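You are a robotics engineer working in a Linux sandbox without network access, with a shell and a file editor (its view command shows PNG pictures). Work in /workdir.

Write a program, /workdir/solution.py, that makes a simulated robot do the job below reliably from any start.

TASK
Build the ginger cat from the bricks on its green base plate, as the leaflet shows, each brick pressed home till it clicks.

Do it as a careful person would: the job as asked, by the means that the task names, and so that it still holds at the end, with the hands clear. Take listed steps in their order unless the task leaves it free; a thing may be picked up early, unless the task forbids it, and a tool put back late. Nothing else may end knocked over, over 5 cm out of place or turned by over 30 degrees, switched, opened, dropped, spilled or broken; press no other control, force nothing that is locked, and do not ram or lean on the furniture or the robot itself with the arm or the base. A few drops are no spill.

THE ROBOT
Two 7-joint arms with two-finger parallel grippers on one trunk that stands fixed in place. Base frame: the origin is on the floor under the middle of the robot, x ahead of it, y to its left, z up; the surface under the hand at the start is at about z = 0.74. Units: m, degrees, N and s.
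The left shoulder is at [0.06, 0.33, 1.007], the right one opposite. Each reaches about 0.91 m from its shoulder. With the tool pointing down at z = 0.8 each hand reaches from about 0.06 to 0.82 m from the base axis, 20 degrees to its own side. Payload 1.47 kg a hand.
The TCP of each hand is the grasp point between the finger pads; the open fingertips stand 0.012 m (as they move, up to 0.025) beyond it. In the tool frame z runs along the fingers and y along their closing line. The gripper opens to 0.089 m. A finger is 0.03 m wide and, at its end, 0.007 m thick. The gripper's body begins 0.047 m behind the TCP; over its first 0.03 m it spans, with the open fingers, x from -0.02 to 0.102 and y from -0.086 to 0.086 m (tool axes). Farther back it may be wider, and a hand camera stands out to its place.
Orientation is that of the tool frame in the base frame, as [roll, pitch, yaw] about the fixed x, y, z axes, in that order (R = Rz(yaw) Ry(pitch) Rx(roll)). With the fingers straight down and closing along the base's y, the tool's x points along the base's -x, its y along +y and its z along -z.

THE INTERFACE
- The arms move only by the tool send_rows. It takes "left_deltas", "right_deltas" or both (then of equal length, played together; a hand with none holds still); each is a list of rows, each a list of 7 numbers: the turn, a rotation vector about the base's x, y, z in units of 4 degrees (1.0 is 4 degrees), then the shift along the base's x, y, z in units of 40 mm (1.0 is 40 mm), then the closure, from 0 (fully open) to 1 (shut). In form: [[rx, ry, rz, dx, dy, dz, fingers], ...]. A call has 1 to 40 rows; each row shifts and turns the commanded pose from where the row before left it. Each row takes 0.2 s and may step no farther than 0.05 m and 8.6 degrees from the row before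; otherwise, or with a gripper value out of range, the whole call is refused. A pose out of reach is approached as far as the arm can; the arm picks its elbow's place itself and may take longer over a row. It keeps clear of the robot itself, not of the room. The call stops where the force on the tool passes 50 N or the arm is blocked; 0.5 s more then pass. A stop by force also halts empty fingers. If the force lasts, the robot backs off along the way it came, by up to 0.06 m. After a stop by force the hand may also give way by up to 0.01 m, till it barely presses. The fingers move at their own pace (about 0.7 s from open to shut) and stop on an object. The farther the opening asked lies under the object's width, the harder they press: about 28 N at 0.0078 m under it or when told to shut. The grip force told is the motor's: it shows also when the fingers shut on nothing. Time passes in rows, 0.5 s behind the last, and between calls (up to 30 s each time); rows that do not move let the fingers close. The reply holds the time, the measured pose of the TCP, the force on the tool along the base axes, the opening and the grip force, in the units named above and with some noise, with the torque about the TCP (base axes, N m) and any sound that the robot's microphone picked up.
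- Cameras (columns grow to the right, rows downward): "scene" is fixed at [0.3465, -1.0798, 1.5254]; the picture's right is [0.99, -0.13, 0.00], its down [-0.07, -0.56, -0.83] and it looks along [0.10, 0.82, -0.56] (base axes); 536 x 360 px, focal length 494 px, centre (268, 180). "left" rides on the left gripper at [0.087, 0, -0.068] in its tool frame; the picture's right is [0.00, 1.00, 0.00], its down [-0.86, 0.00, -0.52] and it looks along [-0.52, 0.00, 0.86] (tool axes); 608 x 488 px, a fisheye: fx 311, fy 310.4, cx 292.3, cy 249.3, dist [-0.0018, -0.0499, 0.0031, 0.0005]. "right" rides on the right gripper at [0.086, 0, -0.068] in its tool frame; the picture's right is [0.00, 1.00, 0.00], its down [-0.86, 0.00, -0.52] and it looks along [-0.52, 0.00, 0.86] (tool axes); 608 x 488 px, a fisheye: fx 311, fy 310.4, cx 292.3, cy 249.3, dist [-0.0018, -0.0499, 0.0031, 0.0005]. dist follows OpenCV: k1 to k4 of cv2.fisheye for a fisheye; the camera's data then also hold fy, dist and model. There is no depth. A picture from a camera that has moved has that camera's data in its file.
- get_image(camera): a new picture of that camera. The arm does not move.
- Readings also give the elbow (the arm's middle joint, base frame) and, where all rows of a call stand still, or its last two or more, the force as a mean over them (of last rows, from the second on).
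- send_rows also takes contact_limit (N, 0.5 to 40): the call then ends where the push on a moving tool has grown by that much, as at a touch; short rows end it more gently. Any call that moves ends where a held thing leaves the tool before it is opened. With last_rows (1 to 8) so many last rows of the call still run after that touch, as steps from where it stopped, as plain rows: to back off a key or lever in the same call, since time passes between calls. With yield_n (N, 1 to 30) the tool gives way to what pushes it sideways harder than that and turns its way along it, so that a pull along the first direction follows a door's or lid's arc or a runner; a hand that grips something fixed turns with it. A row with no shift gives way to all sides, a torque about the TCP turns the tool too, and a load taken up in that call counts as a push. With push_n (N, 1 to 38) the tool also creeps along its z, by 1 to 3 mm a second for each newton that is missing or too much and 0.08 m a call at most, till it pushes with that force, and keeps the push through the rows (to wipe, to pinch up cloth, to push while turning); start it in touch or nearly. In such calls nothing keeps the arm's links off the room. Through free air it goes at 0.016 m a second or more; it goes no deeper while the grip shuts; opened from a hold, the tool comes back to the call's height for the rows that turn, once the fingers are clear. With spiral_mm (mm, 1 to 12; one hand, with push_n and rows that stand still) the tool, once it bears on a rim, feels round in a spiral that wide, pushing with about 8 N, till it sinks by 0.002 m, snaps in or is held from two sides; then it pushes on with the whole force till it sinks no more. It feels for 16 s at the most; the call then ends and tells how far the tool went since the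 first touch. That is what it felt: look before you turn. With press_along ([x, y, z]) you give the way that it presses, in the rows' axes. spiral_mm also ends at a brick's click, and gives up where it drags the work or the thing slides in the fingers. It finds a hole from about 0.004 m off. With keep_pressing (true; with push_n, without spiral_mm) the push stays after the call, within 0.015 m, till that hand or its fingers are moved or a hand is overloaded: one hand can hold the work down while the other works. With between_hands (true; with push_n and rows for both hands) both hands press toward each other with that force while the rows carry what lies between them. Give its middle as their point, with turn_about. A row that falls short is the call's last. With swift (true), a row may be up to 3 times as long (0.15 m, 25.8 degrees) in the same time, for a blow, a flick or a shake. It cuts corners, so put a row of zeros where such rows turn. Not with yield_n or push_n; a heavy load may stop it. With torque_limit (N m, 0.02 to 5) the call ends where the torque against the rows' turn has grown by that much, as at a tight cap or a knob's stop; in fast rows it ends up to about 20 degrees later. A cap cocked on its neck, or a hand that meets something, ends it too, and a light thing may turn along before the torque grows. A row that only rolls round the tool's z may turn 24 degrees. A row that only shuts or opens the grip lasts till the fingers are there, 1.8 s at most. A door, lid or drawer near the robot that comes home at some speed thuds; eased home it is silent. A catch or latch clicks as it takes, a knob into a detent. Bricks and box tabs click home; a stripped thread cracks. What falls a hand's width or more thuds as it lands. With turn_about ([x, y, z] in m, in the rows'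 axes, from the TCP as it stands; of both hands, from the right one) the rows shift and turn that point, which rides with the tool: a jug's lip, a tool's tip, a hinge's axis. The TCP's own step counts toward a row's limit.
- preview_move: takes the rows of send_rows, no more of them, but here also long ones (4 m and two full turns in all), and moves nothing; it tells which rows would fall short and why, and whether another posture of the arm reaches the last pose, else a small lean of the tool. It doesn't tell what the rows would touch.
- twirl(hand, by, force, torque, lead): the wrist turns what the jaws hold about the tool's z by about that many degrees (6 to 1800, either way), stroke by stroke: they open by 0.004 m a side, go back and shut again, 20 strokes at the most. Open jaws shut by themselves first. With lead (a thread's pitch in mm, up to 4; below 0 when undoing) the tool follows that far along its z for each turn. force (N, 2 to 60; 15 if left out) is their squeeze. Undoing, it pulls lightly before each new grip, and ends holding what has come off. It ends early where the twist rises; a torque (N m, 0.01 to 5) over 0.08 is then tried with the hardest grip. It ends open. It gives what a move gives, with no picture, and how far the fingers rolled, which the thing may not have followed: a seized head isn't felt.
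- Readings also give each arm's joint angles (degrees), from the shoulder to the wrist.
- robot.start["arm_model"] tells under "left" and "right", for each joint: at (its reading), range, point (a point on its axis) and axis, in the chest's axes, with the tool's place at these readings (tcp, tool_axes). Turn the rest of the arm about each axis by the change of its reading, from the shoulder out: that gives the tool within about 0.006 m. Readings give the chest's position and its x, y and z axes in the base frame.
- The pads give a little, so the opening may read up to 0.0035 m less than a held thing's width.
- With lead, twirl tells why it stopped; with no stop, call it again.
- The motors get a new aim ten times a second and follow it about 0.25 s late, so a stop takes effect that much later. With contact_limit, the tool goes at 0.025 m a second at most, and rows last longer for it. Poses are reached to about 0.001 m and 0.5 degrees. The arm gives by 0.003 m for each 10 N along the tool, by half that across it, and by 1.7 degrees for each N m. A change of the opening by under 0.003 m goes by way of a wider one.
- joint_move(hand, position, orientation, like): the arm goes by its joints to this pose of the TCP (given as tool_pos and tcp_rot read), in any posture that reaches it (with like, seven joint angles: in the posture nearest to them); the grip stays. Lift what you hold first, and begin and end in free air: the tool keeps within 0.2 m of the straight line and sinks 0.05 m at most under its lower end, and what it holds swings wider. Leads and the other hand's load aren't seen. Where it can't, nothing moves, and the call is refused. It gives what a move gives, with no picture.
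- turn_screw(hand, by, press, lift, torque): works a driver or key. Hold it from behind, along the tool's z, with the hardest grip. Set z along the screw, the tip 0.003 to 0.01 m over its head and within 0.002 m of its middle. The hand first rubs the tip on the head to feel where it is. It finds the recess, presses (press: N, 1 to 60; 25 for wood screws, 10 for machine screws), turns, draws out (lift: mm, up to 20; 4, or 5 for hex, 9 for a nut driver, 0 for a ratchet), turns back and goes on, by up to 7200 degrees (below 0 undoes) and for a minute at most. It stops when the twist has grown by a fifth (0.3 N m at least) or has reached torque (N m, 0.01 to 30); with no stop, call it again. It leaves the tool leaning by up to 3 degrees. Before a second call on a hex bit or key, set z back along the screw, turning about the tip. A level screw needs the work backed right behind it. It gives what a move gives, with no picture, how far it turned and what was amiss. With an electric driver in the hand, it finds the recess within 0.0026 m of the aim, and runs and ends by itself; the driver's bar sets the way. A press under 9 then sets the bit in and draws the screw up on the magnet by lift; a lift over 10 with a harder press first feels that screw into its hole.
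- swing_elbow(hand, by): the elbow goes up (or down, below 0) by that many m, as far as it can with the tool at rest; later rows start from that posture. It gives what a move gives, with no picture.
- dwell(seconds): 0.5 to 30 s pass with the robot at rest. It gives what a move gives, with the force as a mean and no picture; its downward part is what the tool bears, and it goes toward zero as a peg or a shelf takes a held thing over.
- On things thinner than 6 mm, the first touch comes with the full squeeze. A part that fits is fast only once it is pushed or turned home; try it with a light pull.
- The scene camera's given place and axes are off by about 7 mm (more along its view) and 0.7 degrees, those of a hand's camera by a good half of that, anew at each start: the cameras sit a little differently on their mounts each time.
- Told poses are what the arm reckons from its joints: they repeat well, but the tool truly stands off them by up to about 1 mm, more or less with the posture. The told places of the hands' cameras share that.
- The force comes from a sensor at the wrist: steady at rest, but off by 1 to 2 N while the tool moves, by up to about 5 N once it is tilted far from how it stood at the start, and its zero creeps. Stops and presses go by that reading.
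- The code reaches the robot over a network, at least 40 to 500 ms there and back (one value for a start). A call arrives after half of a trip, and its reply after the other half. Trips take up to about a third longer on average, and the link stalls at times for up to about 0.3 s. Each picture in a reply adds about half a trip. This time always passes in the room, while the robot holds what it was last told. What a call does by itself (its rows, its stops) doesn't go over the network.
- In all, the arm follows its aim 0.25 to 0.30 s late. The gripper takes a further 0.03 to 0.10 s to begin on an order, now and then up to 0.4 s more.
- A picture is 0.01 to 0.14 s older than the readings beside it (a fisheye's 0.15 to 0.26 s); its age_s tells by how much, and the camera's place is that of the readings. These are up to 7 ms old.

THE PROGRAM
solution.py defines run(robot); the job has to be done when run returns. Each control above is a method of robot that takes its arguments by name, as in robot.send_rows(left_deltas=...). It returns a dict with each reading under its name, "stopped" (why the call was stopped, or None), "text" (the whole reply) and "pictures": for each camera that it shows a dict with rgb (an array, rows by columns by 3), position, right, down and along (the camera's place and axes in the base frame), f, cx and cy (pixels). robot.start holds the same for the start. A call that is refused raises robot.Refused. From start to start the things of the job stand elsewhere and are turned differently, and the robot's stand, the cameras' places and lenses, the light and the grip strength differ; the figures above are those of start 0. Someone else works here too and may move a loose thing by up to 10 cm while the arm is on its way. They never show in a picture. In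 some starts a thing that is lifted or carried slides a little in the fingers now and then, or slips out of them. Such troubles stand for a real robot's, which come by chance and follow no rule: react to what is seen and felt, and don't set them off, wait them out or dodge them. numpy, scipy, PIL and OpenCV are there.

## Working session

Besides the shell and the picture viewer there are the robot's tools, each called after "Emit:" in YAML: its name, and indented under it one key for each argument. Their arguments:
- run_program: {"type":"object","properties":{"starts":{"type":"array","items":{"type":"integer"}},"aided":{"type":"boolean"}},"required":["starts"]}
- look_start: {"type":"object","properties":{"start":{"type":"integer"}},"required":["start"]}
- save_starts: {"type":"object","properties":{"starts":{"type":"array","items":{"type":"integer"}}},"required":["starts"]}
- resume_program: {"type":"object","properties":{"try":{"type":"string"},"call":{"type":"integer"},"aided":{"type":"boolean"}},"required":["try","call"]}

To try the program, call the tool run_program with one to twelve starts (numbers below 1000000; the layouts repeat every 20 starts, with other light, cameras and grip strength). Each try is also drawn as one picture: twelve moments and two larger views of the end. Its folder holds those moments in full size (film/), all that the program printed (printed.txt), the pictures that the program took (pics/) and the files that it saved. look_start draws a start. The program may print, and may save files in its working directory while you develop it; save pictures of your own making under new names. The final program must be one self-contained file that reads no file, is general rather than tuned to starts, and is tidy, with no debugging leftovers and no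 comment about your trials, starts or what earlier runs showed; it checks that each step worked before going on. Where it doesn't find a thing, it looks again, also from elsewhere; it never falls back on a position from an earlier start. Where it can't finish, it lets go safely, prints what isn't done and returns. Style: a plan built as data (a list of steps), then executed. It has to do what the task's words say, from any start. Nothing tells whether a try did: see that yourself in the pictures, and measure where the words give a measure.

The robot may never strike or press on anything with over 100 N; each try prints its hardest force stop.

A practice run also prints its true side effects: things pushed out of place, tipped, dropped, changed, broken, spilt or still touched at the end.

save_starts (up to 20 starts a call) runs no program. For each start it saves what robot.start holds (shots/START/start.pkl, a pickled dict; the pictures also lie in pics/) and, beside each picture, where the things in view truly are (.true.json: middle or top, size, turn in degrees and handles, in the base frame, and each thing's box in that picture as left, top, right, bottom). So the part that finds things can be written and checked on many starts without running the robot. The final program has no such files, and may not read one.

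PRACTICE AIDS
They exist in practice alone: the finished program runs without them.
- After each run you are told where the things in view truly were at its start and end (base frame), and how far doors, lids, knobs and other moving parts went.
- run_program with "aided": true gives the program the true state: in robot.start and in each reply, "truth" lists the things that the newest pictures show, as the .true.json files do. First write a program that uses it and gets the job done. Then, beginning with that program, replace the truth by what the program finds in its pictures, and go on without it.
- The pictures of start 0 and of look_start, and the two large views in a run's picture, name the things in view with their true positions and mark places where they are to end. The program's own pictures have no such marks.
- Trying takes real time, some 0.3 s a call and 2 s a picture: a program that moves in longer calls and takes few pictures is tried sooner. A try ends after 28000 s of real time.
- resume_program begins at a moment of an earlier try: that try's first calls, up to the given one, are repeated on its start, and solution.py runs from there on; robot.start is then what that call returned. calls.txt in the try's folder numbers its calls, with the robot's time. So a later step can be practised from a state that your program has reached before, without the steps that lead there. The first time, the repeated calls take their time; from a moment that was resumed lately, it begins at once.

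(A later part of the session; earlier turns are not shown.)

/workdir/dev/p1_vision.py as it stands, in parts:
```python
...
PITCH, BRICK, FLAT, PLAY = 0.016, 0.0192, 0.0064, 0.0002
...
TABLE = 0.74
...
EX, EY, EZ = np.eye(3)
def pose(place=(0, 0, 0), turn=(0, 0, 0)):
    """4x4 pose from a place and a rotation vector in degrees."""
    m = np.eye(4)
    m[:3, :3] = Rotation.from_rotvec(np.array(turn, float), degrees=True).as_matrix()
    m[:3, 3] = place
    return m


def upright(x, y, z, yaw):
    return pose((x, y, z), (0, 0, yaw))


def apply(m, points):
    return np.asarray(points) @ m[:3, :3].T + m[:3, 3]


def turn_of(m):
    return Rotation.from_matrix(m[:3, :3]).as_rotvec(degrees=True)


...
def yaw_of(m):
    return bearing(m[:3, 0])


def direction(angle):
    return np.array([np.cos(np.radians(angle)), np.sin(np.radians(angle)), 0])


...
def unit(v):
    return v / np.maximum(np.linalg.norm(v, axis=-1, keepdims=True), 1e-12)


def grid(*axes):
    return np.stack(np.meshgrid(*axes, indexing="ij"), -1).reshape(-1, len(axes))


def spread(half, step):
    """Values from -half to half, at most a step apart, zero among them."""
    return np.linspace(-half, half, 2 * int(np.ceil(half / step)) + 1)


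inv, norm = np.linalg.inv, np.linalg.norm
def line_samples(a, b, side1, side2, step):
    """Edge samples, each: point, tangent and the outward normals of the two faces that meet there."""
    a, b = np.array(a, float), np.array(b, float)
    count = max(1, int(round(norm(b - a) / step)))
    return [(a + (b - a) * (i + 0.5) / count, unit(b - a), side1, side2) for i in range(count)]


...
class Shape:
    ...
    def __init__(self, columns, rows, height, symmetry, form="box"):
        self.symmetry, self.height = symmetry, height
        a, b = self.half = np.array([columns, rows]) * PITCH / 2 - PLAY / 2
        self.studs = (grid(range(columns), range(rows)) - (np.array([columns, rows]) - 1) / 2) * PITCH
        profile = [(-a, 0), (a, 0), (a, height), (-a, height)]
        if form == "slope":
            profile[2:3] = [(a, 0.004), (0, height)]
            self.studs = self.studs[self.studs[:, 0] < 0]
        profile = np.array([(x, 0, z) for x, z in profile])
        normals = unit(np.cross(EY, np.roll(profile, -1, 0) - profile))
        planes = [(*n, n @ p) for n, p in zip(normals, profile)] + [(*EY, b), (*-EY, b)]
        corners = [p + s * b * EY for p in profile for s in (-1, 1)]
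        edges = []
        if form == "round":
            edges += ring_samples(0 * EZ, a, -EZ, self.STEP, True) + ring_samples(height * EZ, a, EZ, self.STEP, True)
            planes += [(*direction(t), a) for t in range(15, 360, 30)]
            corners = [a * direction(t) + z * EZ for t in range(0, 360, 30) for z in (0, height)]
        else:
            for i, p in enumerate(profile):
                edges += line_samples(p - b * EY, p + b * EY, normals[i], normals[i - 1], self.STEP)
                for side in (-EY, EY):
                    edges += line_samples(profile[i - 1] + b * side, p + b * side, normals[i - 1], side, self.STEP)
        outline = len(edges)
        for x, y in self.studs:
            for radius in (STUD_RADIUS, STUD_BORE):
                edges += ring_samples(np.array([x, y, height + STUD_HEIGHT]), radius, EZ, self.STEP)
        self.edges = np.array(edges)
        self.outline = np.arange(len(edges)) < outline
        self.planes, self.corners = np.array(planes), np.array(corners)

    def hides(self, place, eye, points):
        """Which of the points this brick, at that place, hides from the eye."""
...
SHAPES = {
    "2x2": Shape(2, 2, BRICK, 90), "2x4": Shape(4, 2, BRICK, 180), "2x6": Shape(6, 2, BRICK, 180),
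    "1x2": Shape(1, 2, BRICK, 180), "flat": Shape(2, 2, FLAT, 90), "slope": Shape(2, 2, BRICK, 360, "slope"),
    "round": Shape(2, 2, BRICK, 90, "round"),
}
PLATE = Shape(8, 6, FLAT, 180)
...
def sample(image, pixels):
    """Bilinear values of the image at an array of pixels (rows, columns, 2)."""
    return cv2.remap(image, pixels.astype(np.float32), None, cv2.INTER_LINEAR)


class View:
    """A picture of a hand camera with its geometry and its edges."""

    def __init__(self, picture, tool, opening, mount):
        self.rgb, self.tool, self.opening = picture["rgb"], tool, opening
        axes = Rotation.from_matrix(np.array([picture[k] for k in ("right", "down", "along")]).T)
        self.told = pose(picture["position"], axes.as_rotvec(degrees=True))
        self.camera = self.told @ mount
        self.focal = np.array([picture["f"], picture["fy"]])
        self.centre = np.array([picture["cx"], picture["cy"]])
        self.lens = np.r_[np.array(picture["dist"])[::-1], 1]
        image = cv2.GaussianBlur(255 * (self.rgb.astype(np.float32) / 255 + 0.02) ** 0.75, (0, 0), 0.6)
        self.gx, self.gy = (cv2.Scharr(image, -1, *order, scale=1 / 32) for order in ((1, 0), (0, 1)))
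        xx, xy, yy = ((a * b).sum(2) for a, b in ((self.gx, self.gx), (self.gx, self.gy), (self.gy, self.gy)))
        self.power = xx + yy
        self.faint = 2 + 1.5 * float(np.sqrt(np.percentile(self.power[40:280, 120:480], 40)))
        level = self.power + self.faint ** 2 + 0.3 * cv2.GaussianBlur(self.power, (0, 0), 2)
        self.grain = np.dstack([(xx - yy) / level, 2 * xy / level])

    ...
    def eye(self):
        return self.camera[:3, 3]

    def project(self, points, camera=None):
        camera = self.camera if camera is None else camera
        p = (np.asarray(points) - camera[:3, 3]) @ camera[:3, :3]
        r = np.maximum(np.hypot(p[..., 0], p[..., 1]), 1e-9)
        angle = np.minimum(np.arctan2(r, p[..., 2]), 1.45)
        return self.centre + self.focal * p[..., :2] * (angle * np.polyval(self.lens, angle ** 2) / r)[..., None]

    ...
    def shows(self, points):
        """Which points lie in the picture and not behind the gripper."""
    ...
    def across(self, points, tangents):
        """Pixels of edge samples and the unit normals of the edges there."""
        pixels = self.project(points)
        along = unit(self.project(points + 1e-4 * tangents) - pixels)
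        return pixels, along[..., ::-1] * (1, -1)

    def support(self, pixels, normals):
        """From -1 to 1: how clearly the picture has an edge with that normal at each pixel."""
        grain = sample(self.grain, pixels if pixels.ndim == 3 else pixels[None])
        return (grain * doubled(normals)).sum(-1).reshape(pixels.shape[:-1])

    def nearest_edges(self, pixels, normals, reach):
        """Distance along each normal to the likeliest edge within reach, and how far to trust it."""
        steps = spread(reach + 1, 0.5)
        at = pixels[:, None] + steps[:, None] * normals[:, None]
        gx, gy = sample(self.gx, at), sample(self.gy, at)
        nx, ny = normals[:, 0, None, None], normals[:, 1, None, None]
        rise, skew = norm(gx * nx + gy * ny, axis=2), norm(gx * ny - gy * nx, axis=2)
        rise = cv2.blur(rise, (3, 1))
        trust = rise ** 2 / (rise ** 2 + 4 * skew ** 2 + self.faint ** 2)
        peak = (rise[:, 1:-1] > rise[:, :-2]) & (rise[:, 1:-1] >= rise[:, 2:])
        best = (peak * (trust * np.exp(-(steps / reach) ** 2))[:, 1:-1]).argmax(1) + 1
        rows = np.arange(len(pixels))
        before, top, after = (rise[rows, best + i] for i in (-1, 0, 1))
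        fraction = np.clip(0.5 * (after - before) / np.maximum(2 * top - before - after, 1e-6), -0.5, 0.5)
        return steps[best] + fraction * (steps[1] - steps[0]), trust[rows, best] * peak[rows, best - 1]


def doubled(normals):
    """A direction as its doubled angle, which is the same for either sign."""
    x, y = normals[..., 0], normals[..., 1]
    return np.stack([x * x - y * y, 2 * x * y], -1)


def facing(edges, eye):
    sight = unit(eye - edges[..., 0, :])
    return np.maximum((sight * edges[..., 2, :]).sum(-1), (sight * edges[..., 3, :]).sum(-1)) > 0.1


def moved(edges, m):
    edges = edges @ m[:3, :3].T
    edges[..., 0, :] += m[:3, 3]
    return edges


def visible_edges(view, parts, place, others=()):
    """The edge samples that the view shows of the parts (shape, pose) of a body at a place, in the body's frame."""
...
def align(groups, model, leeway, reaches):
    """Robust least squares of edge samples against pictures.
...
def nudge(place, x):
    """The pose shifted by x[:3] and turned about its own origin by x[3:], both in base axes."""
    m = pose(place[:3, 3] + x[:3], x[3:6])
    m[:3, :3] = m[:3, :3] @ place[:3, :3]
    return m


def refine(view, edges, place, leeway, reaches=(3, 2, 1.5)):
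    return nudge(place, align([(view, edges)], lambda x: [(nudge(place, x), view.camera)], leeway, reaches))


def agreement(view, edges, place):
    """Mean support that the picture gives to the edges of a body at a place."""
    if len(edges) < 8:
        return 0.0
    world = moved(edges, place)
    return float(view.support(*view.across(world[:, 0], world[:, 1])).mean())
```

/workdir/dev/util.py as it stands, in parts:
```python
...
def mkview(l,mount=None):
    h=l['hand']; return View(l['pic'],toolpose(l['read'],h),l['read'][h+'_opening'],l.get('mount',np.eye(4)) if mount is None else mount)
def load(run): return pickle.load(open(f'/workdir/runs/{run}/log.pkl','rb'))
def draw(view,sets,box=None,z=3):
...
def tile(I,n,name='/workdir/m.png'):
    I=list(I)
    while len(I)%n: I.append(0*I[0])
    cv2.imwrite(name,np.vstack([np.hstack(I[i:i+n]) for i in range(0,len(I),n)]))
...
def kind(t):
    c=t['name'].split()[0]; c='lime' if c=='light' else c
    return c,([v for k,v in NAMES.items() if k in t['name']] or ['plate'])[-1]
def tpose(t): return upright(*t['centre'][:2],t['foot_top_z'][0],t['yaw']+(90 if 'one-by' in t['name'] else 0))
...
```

Emit:
run_program:
  starts: [9,3,16]
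  aided: true

```text
start 9: the program ran to its end; ended at 37 s after 36 calls; force stops 0; side effects: none; picture: runs/009_start9/film.png
truly, at the start (base frame, m): green base plate middle [0.454, -0.011, 0.745], turned -88.0 degrees; white two-by-two brick middle [0.284, -0.222, 0.752], turned 97.0 degrees; white two-by-two brick middle [0.597, -0.169, 0.752], turned 49.0 degrees; orange two-by-two brick middle [0.305, -0.025, 0.752], turned 94.0 degrees; orange two-by-two brick middle [0.479, -0.192, 0.752], turned -63.0 degrees; orange two-by-six brick middle [0.474, 0.318, 0.752], turned 157.0 degrees; orange two-by-two brick middle [0.472, -0.11, 0.752], turned 70.0 degrees; brown two-by-two brick middle [0.407, -0.241, 0.752], turned 16.0 degrees; white two-by-two brick middle [0.617, 0.142, 0.752], turned 160.0 degrees; orange two-by-two brick middle [0.589, -0.355, 0.752], turned -56.0 degrees; red two-by-two building plate middle [0.572, -0.047, 0.745], turned -16.0 degrees; brown two-by-two brick middle [0.593, 0.239, 0.752], turned -112.0 degrees; white two-by-four brick middle [0.459, 0.164, 0.752], turned -41.0 degrees; light green one-by-two brick middle [0.538, 0.032, 0.752], turned -17.0 degrees; orange two-by-two brick middle [0.637, 0.056, 0.752], turned -39.0 degrees; light green one-by-two brick middle [0.315, 0.249, 0.752], turned 58.0 degrees
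truly, at the end (base frame, m): green base plate middle [0.447, 0.051, 0.745], turned -89.0 degrees; white two-by-two brick middle [0.284, -0.222, 0.752], turned 97.0 degrees; white two-by-two brick middle [0.597, -0.169, 0.752], turned 49.0 degrees; orange two-by-two brick middle [0.305, -0.025, 0.752], turned 94.0 degrees; orange two-by-two brick middle [0.479, -0.192, 0.752], turned -63.0 degrees; orange two-by-six brick middle [0.474, 0.318, 0.752], turned 157.0 degrees; orange two-by-two brick middle [0.472, -0.11, 0.752], turned 70.0 degrees; brown two-by-two brick middle [0.407, -0.241, 0.752], turned 16.0 degrees; white two-by-two brick middle [0.617, 0.142, 0.752], turned 160.0 degrees; orange two-by-two brick middle [0.589, -0.355, 0.752], turned -56.0 degrees; red two-by-two building plate middle [0.572, -0.047, 0.745], turned -16.0 degrees; brown two-by-two brick middle [0.593, 0.239, 0.752], turned -112.0 degrees; white two-by-four brick middle [0.459, 0.164, 0.752], turned -41.0 degrees; light green one-by-two brick middle [0.538, 0.032, 0.752], turned -17.0 degrees; orange two-by-two brick middle [0.637, 0.056, 0.752], turned -39.0 degrees; light green one-by-two brick middle [0.315, 0.249, 0.752], turned 58.0 degrees

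start 3: the program ran to its end; ended at 47 s after 36 calls; force stops 0; side effects: none; picture: runs/009_start3/film.png
truly, at the start (base frame, m): green base plate middle [0.433, -0.035, 0.745], turned -151.0 degrees; white two-by-two brick middle [0.32, -0.101, 0.752], turned 10.0 degrees; white two-by-two brick middle [0.549, -0.049, 0.752], turned 159.0 degrees; orange two-by-two brick middle [0.64, 0.136, 0.752], turned 28.0 degrees; orange two-by-two brick middle [0.357, -0.211, 0.752], turned 125.0 degrees; orange two-by-six brick middle [0.589, 0.238, 0.752], turned 146.0 degrees; orange two-by-two brick middle [0.613, -0.156, 0.752], turned 162.0 degrees; brown two-by-two brick middle [0.577, -0.318, 0.752], turned 7.0 degrees; white two-by-two brick middle [0.618, -0.099, 0.752], turned -160.0 degrees; orange two-by-two brick middle [0.332, -0.446, 0.752], turned 59.0 degrees; red two-by-two building plate middle [0.688, -0.08, 0.745], turned 65.0 degrees; brown two-by-two brick middle [0.418, 0.076, 0.752], turned 151.0 degrees; white two-by-four brick middle [0.468, -0.241, 0.752], turned -168.0 degrees; light green one-by-two brick middle [0.311, -0.037, 0.752], turned -32.0 degrees; orange two-by-two brick middle [0.604, 0.062, 0.752], turned 144.0 degrees; light green one-by-two brick middle [0.435, 0.19, 0.752], turned -155.0 degrees
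truly, at the end (base frame, m): green base plate middle [0.433, -0.035, 0.745], turned -151.0 degrees; white two-by-two brick middle [0.32, -0.101, 0.752], turned 10.0 degrees; white two-by-two brick middle [0.549, -0.049, 0.752], turned 159.0 degrees; orange two-by-two brick middle [0.64, 0.136, 0.752], turned 28.0 degrees; orange two-by-two brick middle [0.357, -0.211, 0.752], turned 125.0 degrees; orange two-by-six brick middle [0.589, 0.238, 0.752], turned 146.0 degrees; orange two-by-two brick middle [0.613, -0.156, 0.752], turned 162.0 degrees; brown two-by-two brick middle [0.577, -0.318, 0.752], turned 7.0 degrees; white two-by-two brick middle [0.618, -0.099, 0.752], turned -160.0 degrees; orange two-by-two brick middle [0.332, -0.446, 0.752], turned 59.0 degrees; red two-by-two building plate middle [0.688, -0.08, 0.745], turned 65.0 degrees; brown two-by-two brick middle [0.418, 0.076, 0.752], turned 151.0 degrees; white two-by-four brick middle [0.468, -0.241, 0.752], turned -168.0 degrees; light green one-by-two brick middle [0.311, -0.037, 0.752], turned -32.0 degrees; orange two-by-two brick middle [0.604, 0.062, 0.752], turned 144.0 degrees; light green one-by-two brick middle [0.435, 0.19, 0.752], turned -155.0 degrees

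start 16: the program ran to its end; ended at 51 s after 36 calls; force stops 0; side effects: none; picture: runs/009_start16/film.png
truly, at the start (base frame, m): green base plate middle [0.402, -0.105, 0.745], turned 44.0 degrees; white two-by-two brick middle [0.6, -0.226, 0.752], turned -28.0 degrees; white two-by-two brick middle [0.56, -0.376, 0.752], turned -84.0 degrees; orange two-by-two brick middle [0.549, 0.038, 0.752], turned 135.0 degrees; orange two-by-two brick middle [0.541, -0.243, 0.752], turned -115.0 degrees; orange two-by-six brick middle [0.578, -0.071, 0.752], turned 172.0 degrees; orange two-by-two brick middle [0.372, -0.228, 0.752], turned 125.0 degrees; brown two-by-two brick middle [0.348, -0.375, 0.752], turned -151.0 degrees; white two-by-two brick middle [0.631, 0.218, 0.752], turned -42.0 degrees; orange two-by-two brick middle [0.524, -0.434, 0.752], turned -167.0 degrees; red two-by-two building plate middle [0.418, 0.015, 0.745], turned 11.0 degrees; brown two-by-two brick middle [0.458, 0.135, 0.752], turned 129.0 degrees; white two-by-four brick middle [0.429, -0.443, 0.752], turned 55.0 degrees; light green one-by-two brick middle [0.432, 0.189, 0.752], turned 129.0 degrees; orange two-by-two brick middle [0.638, -0.285, 0.752], turned -101.0 degrees; light green one-by-two brick middle [0.429, 0.247, 0.752], turned -119.0 degrees
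truly, at the end (base frame, m): green base plate middle [0.402, -0.105, 0.745], turned 44.0 degrees; white two-by-two brick middle [0.6, -0.226, 0.752], turned -28.0 degrees; white two-by-two brick middle [0.56, -0.376, 0.752], turned -84.0 degrees; orange two-by-two brick middle [0.549, 0.038, 0.752], turned 135.0 degrees; orange two-by-two brick middle [0.541, -0.243, 0.752], turned -115.0 degrees; orange two-by-six brick middle [0.578, -0.071, 0.752], turned 172.0 degrees; orange two-by-two brick middle [0.372, -0.228, 0.752], turned 125.0 degrees; brown two-by-two brick middle [0.348, -0.375, 0.752], turned -151.0 degrees; white two-by-two brick middle [0.631, 0.218, 0.752], turned -42.0 degrees; orange two-by-two brick middle [0.524, -0.434, 0.752], turned -167.0 degrees; red two-by-two building plate middle [0.418, 0.015, 0.745], turned 11.0 degrees; brown two-by-two brick middle [0.458, 0.135, 0.752], turned 129.0 degrees; white two-by-four brick middle [0.429, -0.443, 0.752], turned 55.0 degrees; light green one-by-two brick middle [0.432, 0.189, 0.752], turned 129.0 degrees; orange two-by-two brick middle [0.638, -0.285, 0.752], turned -101.0 degrees; light green one-by-two brick middle [0.429, 0.247, 0.752], turned -119.0 degrees
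```

```bash
cd /workdir/dev
cat > t3.py <<'E'
from util import *
import util
parts=[(PLATE,np.eye(4))]
for s in (9,3,16):
  A=load(f'009_start{s}');L=A[1:]
  a,b=[cv2.cvtColor(l['pic']['rgb'],cv2.COLOR_RGB2GRAY)[40:280,150:450].astype(np.float32) for l in A[:2]]
  print(s,'early shift px',cv2.phaseCorrelate(a,b)[0],(A[0]['pic']['position']-A[1]['pic']['position'])*1000,A[0]['pic']['age_s'])
  for gam in (0.75,1.5,2.2):
    V=[mkview(l) for l in L]; P0=tpose(L[0]['truth'][0])
    for v in V:
        im=cv2.GaussianBlur(255*(v.rgb.astype(np.float32)/255+.02)**gam,(0,0),.6)
        v.gx,v.gy=(cv2.Scharr(im,-1,*o,scale=1/32) for o in ((1,0),(0,1))); v.faint*=gam*.3**(gam-1)
    G=[(v,visible_edges(v,parts,P0)) for v in V];f0=V[0].focal.copy();c0=V[0].centre.copy()
    for intr in (0,1):
        M=np.eye(4);P=P0
        def model(x):
            for v in V: v.focal=f0*(1+x[12]);v.centre=c0+x[13:15]
            return [(nudge(P,x[:6]),v.told@nudge(M,x[6:12])) for v in V]
        for k,(g,re) in enumerate((([(v,e[e[:,0,2]<FLAT+.001]) for v,e in G],(16,12,8,5,3,2)),(G,(2,2,1.5,1.5,1.5,1.5)))):
            x=align(g,model,[.005,.005,.0001,.1,.1,2,.004,.004,.004,.5,.5,.5]+[.01*intr*k,3*intr*k,3*intr*k],re);model(x)
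            P=nudge(P,x[:6]);M=nudge(M,x[6:])
        R=[];O=[]
        for v,e in G:
            v.camera=v.told@M;Q=refine(v,e,P,[.005,.005,.005,1,1,2],(2,1.5,1.5,1.5));R.append(np.r_[(Q-P)[:3,3]*1000,turn_of(Q@inv(P))])
            top=e[:,0,2]>FLAT+.001;O.append(np.diff([refine(v,e[k],Q,[.005,.005,.005,0,0,2],(2,1.5,1.5))[2,3] for k in (top,~top)])*1000)
        print(' ',gam,intr,(M[:3,3]*1000).round(2),turn_of(M).round(2),x[12:],'tilt',turn_of(P@inv(P0))[:2].round(2),'sd',np.std(R,0).round(2),'o-s',np.mean(O).round(2))
E
python3 t3.py
```

```text
9 early shift px (-1.3737247701599813, -0.4709430821357756) [ 0.2  0.7 -0.2] 0.228
  0.75 0 [-1.31 -1.1   3.95] [-0.02 -0.02  0.11] [0. 0. 0.] tilt [-0.06 -0.  ] sd [0.52 0.32 0.74 0.36 0.56 0.25] o-s 0.11
  0.75 1 [-1.61 -1.09  3.93] [ 0.3  -0.55  0.05] [-0.    -3.287 -1.653] tilt [-0.06 -0.01] sd [0.52 0.35 0.75 0.27 0.59 0.23] o-s 0.06
  1.5 0 [-2.98 -0.04  5.07] [ 0.3   0.62 -0.63] [0. 0. 0.] tilt [ 0.13 -0.03] sd [0.28 0.4  0.54 0.41 0.44 0.27] o-s -0.01
  1.5 1 [-2.36 -0.33  4.55] [ 0.19 -0.08 -0.39] [ 0.002 -2.539  0.175] tilt [0.05 0.01] sd [0.32 0.39 0.42 0.47 0.42 0.16] o-s -0.1
  2.2 0 [-1.63 -0.96  5.91] [ 0.    0.12 -0.85] [0. 0. 0.] tilt [-0.05  0.  ] sd [0.59 0.36 0.85 0.27 0.75 0.43] o-s 0.55
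  2.2 1 [-1.59 -1.06  5.89] [ 0.06 -0.18 -0.8 ] [-0.001 -1.485 -0.35 ] tilt [-0.05 -0.  ] sd [0.62 0.37 0.87 0.23 0.82 0.45] o-s 0.4
3 early shift px (0.12839745545986148, -0.5289196562131053) [0.  0.2 0. ] 0.228
  0.75 0 [ 0.99  1.95 -8.75] [ 0.09  0.03 -0.17] [0. 0. 0.] tilt [0.18 0.22] sd [0.24 0.16 0.7  0.42 0.48 0.12] o-s -0.76
  0.75 1 [ 0.96  1.88 -8.34] [-0.36 -0.22 -0.2 ] [-0.002 -1.416  2.305] tilt [0.16 0.24] sd [0.22 0.16 0.64 0.41 0.49 0.14] o-s -0.71
  1.5 0 [ 1.02  2.   -8.5 ] [ 0.14  0.02 -0.18] [0. 0. 0.] tilt [0.14 0.26] sd [0.15 0.12 0.16 0.24 0.25 0.08] o-s -0.39
  1.5 1 [ 1.01  2.05 -8.66] [-0.19 -0.29 -0.2 ] [ 0.001 -1.72   1.783] tilt [0.12 0.26] sd [0.14 0.12 0.18 0.22 0.23 0.07] o-s -0.41
  2.2 0 [ 1.01  2.07 -8.33] [ 0.18  0.03 -0.17] [0. 0. 0.] tilt [0.09 0.26] sd [0.12 0.15 0.33 0.16 0.14 0.04] o-s 0.09
  2.2 1 [ 1.02  2.17 -8.7 ] [-0.09 -0.3  -0.2 ] [ 0.002 -1.764  1.586] tilt [0.08 0.26] sd [0.12 0.14 0.3  0.14 0.11 0.04] o-s 0.06
16 early shift px (0.13428005968049206, 0.4623860713115704) [ 0.   0.  -0.1] 0.209
  0.75 0 [-0.12 -1.37  1.78] [-0.24  0.07  0.1 ] [0. 0. 0.] tilt [0.16 0.07] sd [0.19 0.23 0.85 0.42 0.39 0.14] o-s -0.3
  0.75 1 [-0.13 -1.44  2.06] [-0.31  0.08  0.1 ] [-0.002  0.053  0.238] tilt [0.16 0.07] sd [0.19 0.22 0.83 0.43 0.39 0.14] o-s -0.28
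  1.5 0 [-0.1  -1.36  1.99] [-0.21  0.06  0.1 ] [0. 0. 0.] tilt [0.14 0.06] sd [0.12 0.11 0.2  0.19 0.19 0.03] o-s -0.26
  1.5 1 [-0.11 -1.37  2.02] [-0.21  0.04  0.1 ] [-0.    -0.089 -0.024] tilt [0.14 0.06] sd [0.12 0.11 0.2  0.19 0.19 0.03] o-s -0.25
  2.2 0 [-0.11 -1.29  2.18] [-0.17  0.06  0.1 ] [0. 0. 0.] tilt [0.14 0.04] sd [0.09 0.11 0.35 0.18 0.19 0.05] o-s 0.22
  2.2 1 [-0.11 -1.27  2.11] [-0.14  0.03  0.1 ] [ 0.    -0.153 -0.144] tilt [0.14 0.04] sd [0.09 0.11 0.34 0.18 0.19 0.05] o-s 0.21
```

```bash
cd /workdir/dev
python3 - <<'E'
s=open('p1_vision.py').read()
a=s.index("        image = cv2.GaussianBlur(255");b=s.index("        self.power =")
s=s[:a]+'''        self.gx, self.gy = gradients(self.rgb, 1.8)
        gx, gy = gradients(self.rgb, 0.75)
        xx, xy, yy = (gx * gx).sum(2), (gx * gy).sum(2), (gy * gy).sum(2)
'''+s[b:]
s=s.replace('''class View:
    """A picture of a hand camera with its geometry and its edges."""
''','''def gradients(rgb, gamma):
    image = cv2.GaussianBlur(255 * (rgb.astype(np.float32) / 255 + 0.02) ** gamma, (0, 0), 0.6)
    return cv2.Scharr(image, -1, 1, 0, scale=1 / 32), cv2.Scharr(image, -1, 0, 1, scale=1 / 32)


class View:
    """A picture of a hand camera with its geometry and its edges.

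    Edges are told from noise on a perceptual scale (grain) and located in near-linear light (gx, gy), where blur
    does not shift them.
    """
''')
a=s.index("        rise, skew =");b=s.index("def doubled")
s=s[:a]+'''        rise = cv2.blur(norm(gx * nx + gy * ny, axis=2), (3, 1))
        trust = np.maximum(self.support(at, normals[:, None]), 0)
        peak = (rise[:, 1:-1] > rise[:, :-2]) & (rise[:, 1:-1] >= rise[:, 2:])
        best = (peak * (trust * np.exp(-(steps / reach) ** 2))[:, 1:-1]).argmax(1) + 1
        rows = np.arange(len(pixels))
        before, top, after = (rise[rows, best + i] for i in (-1, 0, 1))
        fraction = np.clip(0.5 * (after - before) / np.maximum(2 * top - before - after, 1e-6), -0.5, 0.5)
        return steps[best] + fraction * (steps[1] - steps[0]), trust[rows, best] * peak[rows, best - 1]


'''+s[b:]
s=s.replace('''    def support(self, pixels, normals):
        """From -1 to 1: how clearly the picture has an edge with that normal at each pixel."""
        grain = sample(self.grain, pixels if pixels.ndim == 3 else pixels[None])
        return (grain * doubled(normals)).sum(-1).reshape(pixels.shape[:-1])
''','''    def support(self, pixels, normals, blur=0):
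        """From -1 to 1: how clearly the picture has an edge with that normal at each pixel."""
        if blur not in self.grain:
            self.grain[blur] = cv2.GaussianBlur(self.grain[0], (0, 0), blur)
        grain = sample(self.grain[blur], pixels if pixels.ndim == 3 else pixels[None]).reshape(pixels.shape)
        x, y = np.moveaxis(normals.astype(np.float32), -1, 0)
        return grain[..., 0] * (x * x - y * y) + grain[..., 1] * (2 * x * y)
''')
s=s.replace("self.grain = np.dstack([(xx - yy) / level, 2 * xy / level])","self.grain = {0: np.dstack([(xx - yy) / level, 2 * xy / level])}")
a=s.index("def doubled");b=s.index("def facing");s=s[:a]+s[b:]
s=s.replace('''        self.planes, self.corners = np.array(planes), np.array(corners)
''','''        self.planes, self.corners = np.array(planes), np.array(corners)
        self.middle = np.array([0, 0, height / 2])
''')
s=s.replace("pixels.astype(np.float32), None","np.asarray(pixels, np.float32), None")
open('p1_vision.py','w').write(s)
E
cat > p2_find.py <<'E'
# ---------------------------------------------------------------------------------------------------- finding things

WORK_AREA = np.array([[0.15, -0.66], [0.88, 0.66]])
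ALONE = np.eye(4)


def search(view, edges, places, half, step, chance=0.0):
    """Try each place, shifted over the level by up to half (x, y in its own heading); best score and place."""
    shifts = grid(spread(half[0], step), spread(half[1], step)).astype(np.float32)
    blur = round(step * view.focal[0] / norm(view.eye - places[0][:3, 3])) / 2
    best = -np.inf, places[0]
    for place in places:
        world = moved(edges, place)
        world = world[facing(world, view.eye)]
        if not len(world):
            continue
        pixels, normals = view.across(world[:, 0], world[:, 1])
        axes = np.array([direction(yaw_of(place)), direction(yaw_of(place) + 90)])
        rate = (view.project(world[:, 0] + 0.001 * axes[:, None]) - pixels) / 0.001
        at = shifts @ rate.reshape(2, -1).astype(np.float32) + pixels.reshape(-1).astype(np.float32)
        scores = view.support(at.reshape(len(shifts), -1, 2), normals, blur).sum(1) - chance * len(world)
        if scores.max() > best[0]:
            best = scores.max(), pose(shifts[scores.argmax()] @ axes) @ place
    return best


def turned(place, angles):
    return [nudge(place, np.array([0, 0, 0, 0, 0, angle])) for angle in angles]


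def silhouette(view, points, grow=0):
    """Mask of the convex outline of the points, grown or shrunk by that many pixels."""
    mask = np.zeros(view.rgb.shape[:2], np.uint8)
    hull = cv2.convexHull(np.round(view.project(points)).astype(np.int32))
    cv2.fillConvexPoly(mask, hull, 1)
    if grow:
        cv2.polylines(mask, [hull], True, int(grow > 0), 2 * abs(grow))
    return mask > 0


def level_map(view, z, step, steepest):
    """Points of a level within the work area, their pixels, and which of them the view shows steeply enough."""
    xs, ys = (np.arange(low, high, step) for low, high in WORK_AREA.T)
    points = grid(xs, ys, [z])
    shown = norm(points[:, :2] - view.eye[:2], axis=1) < (view.eye[2] - z) * np.tan(np.radians(steepest))
    shown[shown] = view.shows(points[shown])
    points = points.reshape(len(xs), len(ys), 3)
    return points, view.project(points), shown.reshape(len(xs), len(ys))


def relative_light(view):
    """The picture in linear light, divided by the colour of the table: free of exposure and colour cast."""
    light = (view.rgb.astype(np.float32) / 255) ** 2.2
    _, pixels, shown = level_map(view, TABLE, 0.008, 55)
    seen = sample(light, pixels)[shown]
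    r, g, b = seen.T
    wood = seen[(r > 0.9 * g) & (r < 2.2 * g) & (b < 0.9 * g) & (b > 0.15 * g) & (g > 0.03)]
    return light / (np.median(wood, axis=0) if len(wood) > 20 else light[40:280, 120:480].mean((0, 1)))


def fit_model(view, parts, guess, half=0.005, rough=False):
    """Pose and agreement of the plate with the bricks on it, near a guess. rough: the camera is not calibrated."""
    edges = visible_edges(view, parts, guess)
    if len(edges) < 60:
        return guess, 0.0
    lifts = spread(0.012, 0.003) if rough else [0]
    places = [pose(lift * EZ) @ p for p in turned(guess, spread(4, 1.4)) for lift in lifts]
    place = search(view, edges[::1 + len(edges) // 400 * 2], places, (half, half), 0.0013)[1]
    leeway = (0.003, 0.003, 0.005, 0.5, 0.5, 2) if rough else (0.003, 0.003, 0.001, 0.03, 0.03, 2)
    place = refine(view, visible_edges(view, parts, place), place, leeway, (4, 3, 2, 2))
    edges = visible_edges(view, parts, place)
    place = refine(view, edges, place, leeway, (1.5, 1.5, 1.5))
    return place, agreement(view, edges, place)


def guess_plate(view):
    """The place of a plate-sized rectangle that covers the most green, or None."""
    points, pixels, shown = level_map(view, TABLE + FLAT, 0.002, 66)
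    r, g, b = np.moveaxis(sample(view.rgb, pixels).astype(np.float32), -1, 0)
    green = shown & (g > 1.15 * r + 6) & (g > b + 4) & (b - r > -0.45 * (g - r))
    votes = np.where(green, 1, -0.3 * shown).astype(np.float32)
    row, column = np.unravel_index(cv2.blur(green.astype(np.float32), (55, 55)).argmax(), green.shape)
    best = 400, None
    for yaw in range(0, 180, 2):
        c, s, _ = direction(yaw)
        to_map = np.array([[c, s, column - 80 * (c + s)], [-s, c, row - 80 * (c - s)]])
        patch = cv2.warpAffine(votes, to_map, (161, 161), flags=cv2.WARP_INVERSE_MAP | cv2.INTER_LINEAR)
        _, score, _, at = cv2.minMaxLoc(cv2.boxFilter(patch, -1, (49, 65), normalize=False))
        if score > best[0]:
            y, x = to_map @ (*at, 1) * 0.002
            best = score, upright(points[0, 0, 0] + x, points[0, 0, 1] + y, TABLE, yaw)
    return best[1]


class Brick:
    """A loose brick as one picture shows it."""

    def __init__(self, view, shape, place):
        self.shape, self.place, self.colour = shape, place, None
        self.body = SHAPES[shape]
        edges = visible_edges(view, [(self.body, ALONE)], place)
        self.agreement = agreement(view, edges, place)
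        self.score = len(edges) * (self.agreement - 0.25)
        self.distance = norm(view.eye - self.middle)
        self.whole = view.shows(self.corners).mean() > 0.8

    @property
    def middle(self):
        return apply(self.place, self.body.middle)

    @property
    def corners(self):
        return apply(self.place, self.body.corners)


def colour_features(light):
    r, g, b = (light * (1.0, 0.72, 0.38)).T
    chroma = np.maximum(r, g) - np.minimum(g, b)
    vivid = chroma >= np.percentile(chroma, 60)
    return np.median(chroma[vivid]), np.median(((g - b) / np.maximum(r - b, 1e-3))[vivid]), np.percentile(r, 15), np.median(g), np.percentile(g / np.maximum(r, 1e-3), 25), np.median(b / np.maximum(r, 1e-3))


def fit_brick(view, shape, guess, half, angles):
    body = SHAPES[shape]
    place = search(view, body.edges[::2], turned(guess, angles), half, 0.0018, 0.1)[1]
    for reaches in ((3, 2), (1.5, 1.5)):
        edges = visible_edges(view, [(body, ALONE)], place)
        place = refine(view, edges, place, (0.003, 0.003, 0.0003, 0, 0, 5), reaches)
    return Brick(view, shape, place)


def identify(view, spot):
    """The brick that best explains the edges round a spot on the table."""
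    fits = []
    for shape, body in SHAPES.items():
        angles = np.arange(0, body.symmetry, min(10, 0.18 / body.half.max()))
        fits.append(fit_brick(view, shape, upright(*spot[:2], TABLE, 0), body.half * 0.8 + 0.004, angles))
    best = max(fits, key=lambda brick: brick.score)
    best.fits = fits
    return best


def find_bricks(view, hidden):
    """The loose bricks in a view; hidden: corner points of the solids that are known to be something else."""
    light = relative_light(view)
    points, pixels, shown = level_map(view, TABLE + 0.014, 0.002, 54)
    sharp = np.minimum(norm(view.grain[0], axis=2) / 0.65, 1) ** 4
    shown = cv2.erode(shown.astype(np.uint8), np.ones((3, 3), np.uint8)) > 0
    open_spots = cv2.erode(shown.astype(np.uint8), np.ones((7, 7), np.uint8)) > 0
    for corners in hidden:
        sharp[silhouette(view, corners, 5)] = 0
    bricks = []
    for _ in range(30):
        amount = cv2.GaussianBlur(sample(sharp, pixels) * shown, (0, 0), 6)
        one_way = cv2.GaussianBlur(sample(unit(view.grain[0]) * sharp[..., None], pixels) * shown[..., None], (0, 0), 6)
        busy = (amount - norm(one_way, axis=2)) * open_spots
        if busy.max() < 0.04:
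            break
        spot = points.reshape(-1, 3)[busy.argmax()]
        open_spots &= norm(points - spot, axis=2) > 0.022
        brick = identify(view, spot)
        brick.busy = busy.max()
        if brick.agreement > 0.27:
            sharp[silhouette(view, brick.corners, 5)] = 0
            brick.features = colour_features(light[silhouette(view, brick.corners, -1)])
            bricks.append(brick)
    return bricks


def leaflet_model():
    """Edges of the leaning A3 leaflet with its ruled panels, and the corners of it and its stand.

    Origin: the middle of its foot; x points from its face to its back.
    """
    up, face = np.array([0.5, 0, 0.866]), np.array([-0.866, 0, 0.5])
    lines = [((-0.21, 0), (0.21, 0))] * 2 + [((-0.21, 0.297), (0.21, 0.297))]
    lines += [((y, 0), (y, 0.297)) for y in (-0.21, 0.21)]
    lines += [((-0.2, v), (0.2, v)) for v in (0.008, 0.094, 0.181, 0.267)]
    lines += [((y, 0.094), (y, 0.267)) for y in (-0.1005, 0, 0.1005)]
    lines += [((y, 0.008), (y, 0.094)) for y in (-0.05, 0.1005)]
    edges = [e for (y0, v0), (y1, v1) in lines for e in line_samples(y0 * EY + v0 * up, y1 * EY + v1 * up, face, face, 0.015)]
    corners = [(x, y, z) for x, z in ((0, 0), (0.149, 0.257), (0.17, 0)) for y in np.linspace(-0.21, 0.21, 9)]
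    return np.array(edges), np.array(corners)


LEAFLET_EDGES, LEAFLET_CORNERS = leaflet_model()


def find_leaflet(views):
    """Pose and agreement of the leaflet: a coarse search over the far part of the table, then a fit."""
    spots = grid(np.arange(0.45, 1.0, 0.008), np.arange(-0.6, 0.6, 0.016), [TABLE])
    scores = []
    for yaw in range(-40, 41, 2):
        edges, total = moved(LEAFLET_EDGES[::4], upright(0, 0, 0, yaw)), 0
        for view in views:
            points = (spots[:, None] + edges[:, 0]).astype(np.float32)
            total = total + view.support(*view.across(points, 10 * edges[:, 1]), 3).sum(1)
        scores += [(total[i], upright(*spots[i], yaw)) for i in np.argsort(total)[-2:]]
    fits = []
    for _, guess in sorted(scores, key=lambda s: -s[0])[:8]:
        groups = [(view, LEAFLET_EDGES[view.shows(apply(guess, LEAFLET_EDGES[:, 0]))]) for view in views]
        x = align(groups, lambda x: [(nudge(guess, x), view.camera) for view in views], (0.01, 0.01, 0.002, 0, 0.5, 2), (6, 4, 3, 2))
        place = nudge(guess, x)
        fits.append((sum(len(edges) * agreement(view, edges, place) for view, edges in groups), place, sum(len(e) for _, e in groups)))
    score, place, count = max(fits, key=lambda f: f[0])
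    return place, score / max(count, 60)
E
cat > t4.py <<'E'
from util import *
parts=[(PLATE,np.eye(4))];out={};I=[]
for s in (0,1,2,3,5,6,10,11,14,15):
    L=load(f'008_start{s}');T=L[0]['truth'];P0=tpose(T[0]);V=[mkview(l) for l in L];Ms={}
    t=time.time();res=[]
    for v,l in zip(V,L):
        if l['tag']=='survey':
            g=guess_plate(v)
            if g is not None:
                P,a=fit_model(v,parts,g,.008,True);res.append((int(norm((P-P0)[:3,3])*1000),round(a,2)))
    print(s,'plate',res,round(time.time()-t,1))
    for h in('left','right'):   # mount from the truth
        G=[(v,visible_edges(v,[(SHAPES.get(kind(t)[1],PLATE),tpose(t)) for t in l['truth']],np.eye(4))) for v,l in zip(V,L) if l['hand']==h]
        M=np.eye(4)
        for g,re in (([(v,e[(abs(e[:,0,2]-.751)>.0003)&(e[:,0,2]<.762)]) for v,e in G],(14,10,8,6,5,4,3)),(G,(3,2,2,1.5,1.5))):
            M=nudge(M,align(g,lambda x:[(np.eye(4),v.told@nudge(M,x)) for v,_ in g],[.005]*3+[.5]*3,re))
        Ms[h]=M
    V=[mkview(l,Ms[l['hand']]) for l in L if l['tag']=='survey']
    t=time.time();F,a=find_leaflet([V[0],V[1],V[3]]);out[s]=Ms,F
    B=apply(inv(F),[t['centre'] for t in T]);d=np.hypot(np.minimum(B[:,0],0),np.maximum(abs(B[:,1])-.21,0))
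    print('   leaflet',F[:3,3],turn_of(F),round(a,2),round(time.time()-t,1),'plate',d[0].round(3),'nearest',np.sort(d[1:])[:3])
    I.append(draw(V[0],[(LEAFLET_EDGES,F)],(360,0,608,480),2))
pickle.dump(out,open('mounts.pkl','wb'));tile(I[1:3]+I[7:8]+I[9:],4)
E
python3 t4.py
```

```text
0 plate [(11, 0.5), (448, 0.1), (4, 0.4), (4, 0.51)] 3.1
   leaflet [ 0.792 -0.032  0.743] [-0.037 -0.422 10.883] 0.7 11.0 plate 0.258 nearest [0.066 0.084 0.118]
1 plate [(1, 0.39), (3, 0.47), (389, 0.19), (15, 0.43)] 2.8
   leaflet [ 0.784 -0.188  0.746] [-0.013 -0.149 10.078] 0.68 10.6 plate 0.188 nearest [0.036 0.082 0.107]
2 plate [(3, 0.53), (2, 0.61), (6, 0.57)] 2.6
   leaflet [0.694 0.083 0.744] [-0.002  0.021 -8.526] 0.58 10.0 plate 0.233 nearest [0.067 0.086 0.182]
3 plate [(9, 0.4), (9, 0.48), (8, 0.49)] 2.3
   leaflet [0.76  0.013 0.744] [ 0.004 -0.228 -2.944] 0.6 9.0 plate 0.324 nearest [0.067 0.126 0.136]
5 plate [(6, 0.44), (7, 0.43), (7, 0.38), (11, 0.45)] 2.4
   leaflet [ 0.774 -0.078  0.741] [ 0.    -0.124  0.886] 0.63 9.2 plate 0.104 nearest [0.123 0.153 0.171]
6 plate [(4, 0.5), (273, 0.08), (4, 0.41), (4, 0.45)] 2.7
   leaflet [ 0.743 -0.026  0.745] [  0.02   -0.143 -15.73 ] 0.68 8.3 plate 0.161 nearest [0.07  0.151 0.168]
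10 plate [(3, 0.49), (8, 0.44), (8, 0.49)] 2.3
   leaflet [ 0.849 -0.005  0.74 ] [ 0.001 -0.033 -1.68 ] 0.65 8.9 plate 0.43 nearest [0.108 0.147 0.157]
11 plate [(2, 0.4), (6, 0.38)] 2.2
   leaflet [ 0.772 -0.214  0.74 ] [-0.001 -0.078 -0.244] 0.54 8.5 plate 0.091 nearest [0.055 0.13  0.137]
14 plate [(8, 0.46), (406, 0.11), (15, 0.34), (18, 0.46)] 2.1
   leaflet [ 0.787 -0.036  0.743] [-0.012 -0.137 10.251] 0.67 8.5 plate 0.183 nearest [0.053 0.105 0.123]
15 plate [(5, 0.35), (4, 0.49), (8, 0.55)] 2.2
   leaflet [ 0.724 -0.119  0.745] [-0.006 -0.336  1.613] 0.68 10.1 plate 0.194 nearest [0.076 0.14  0.188]
```

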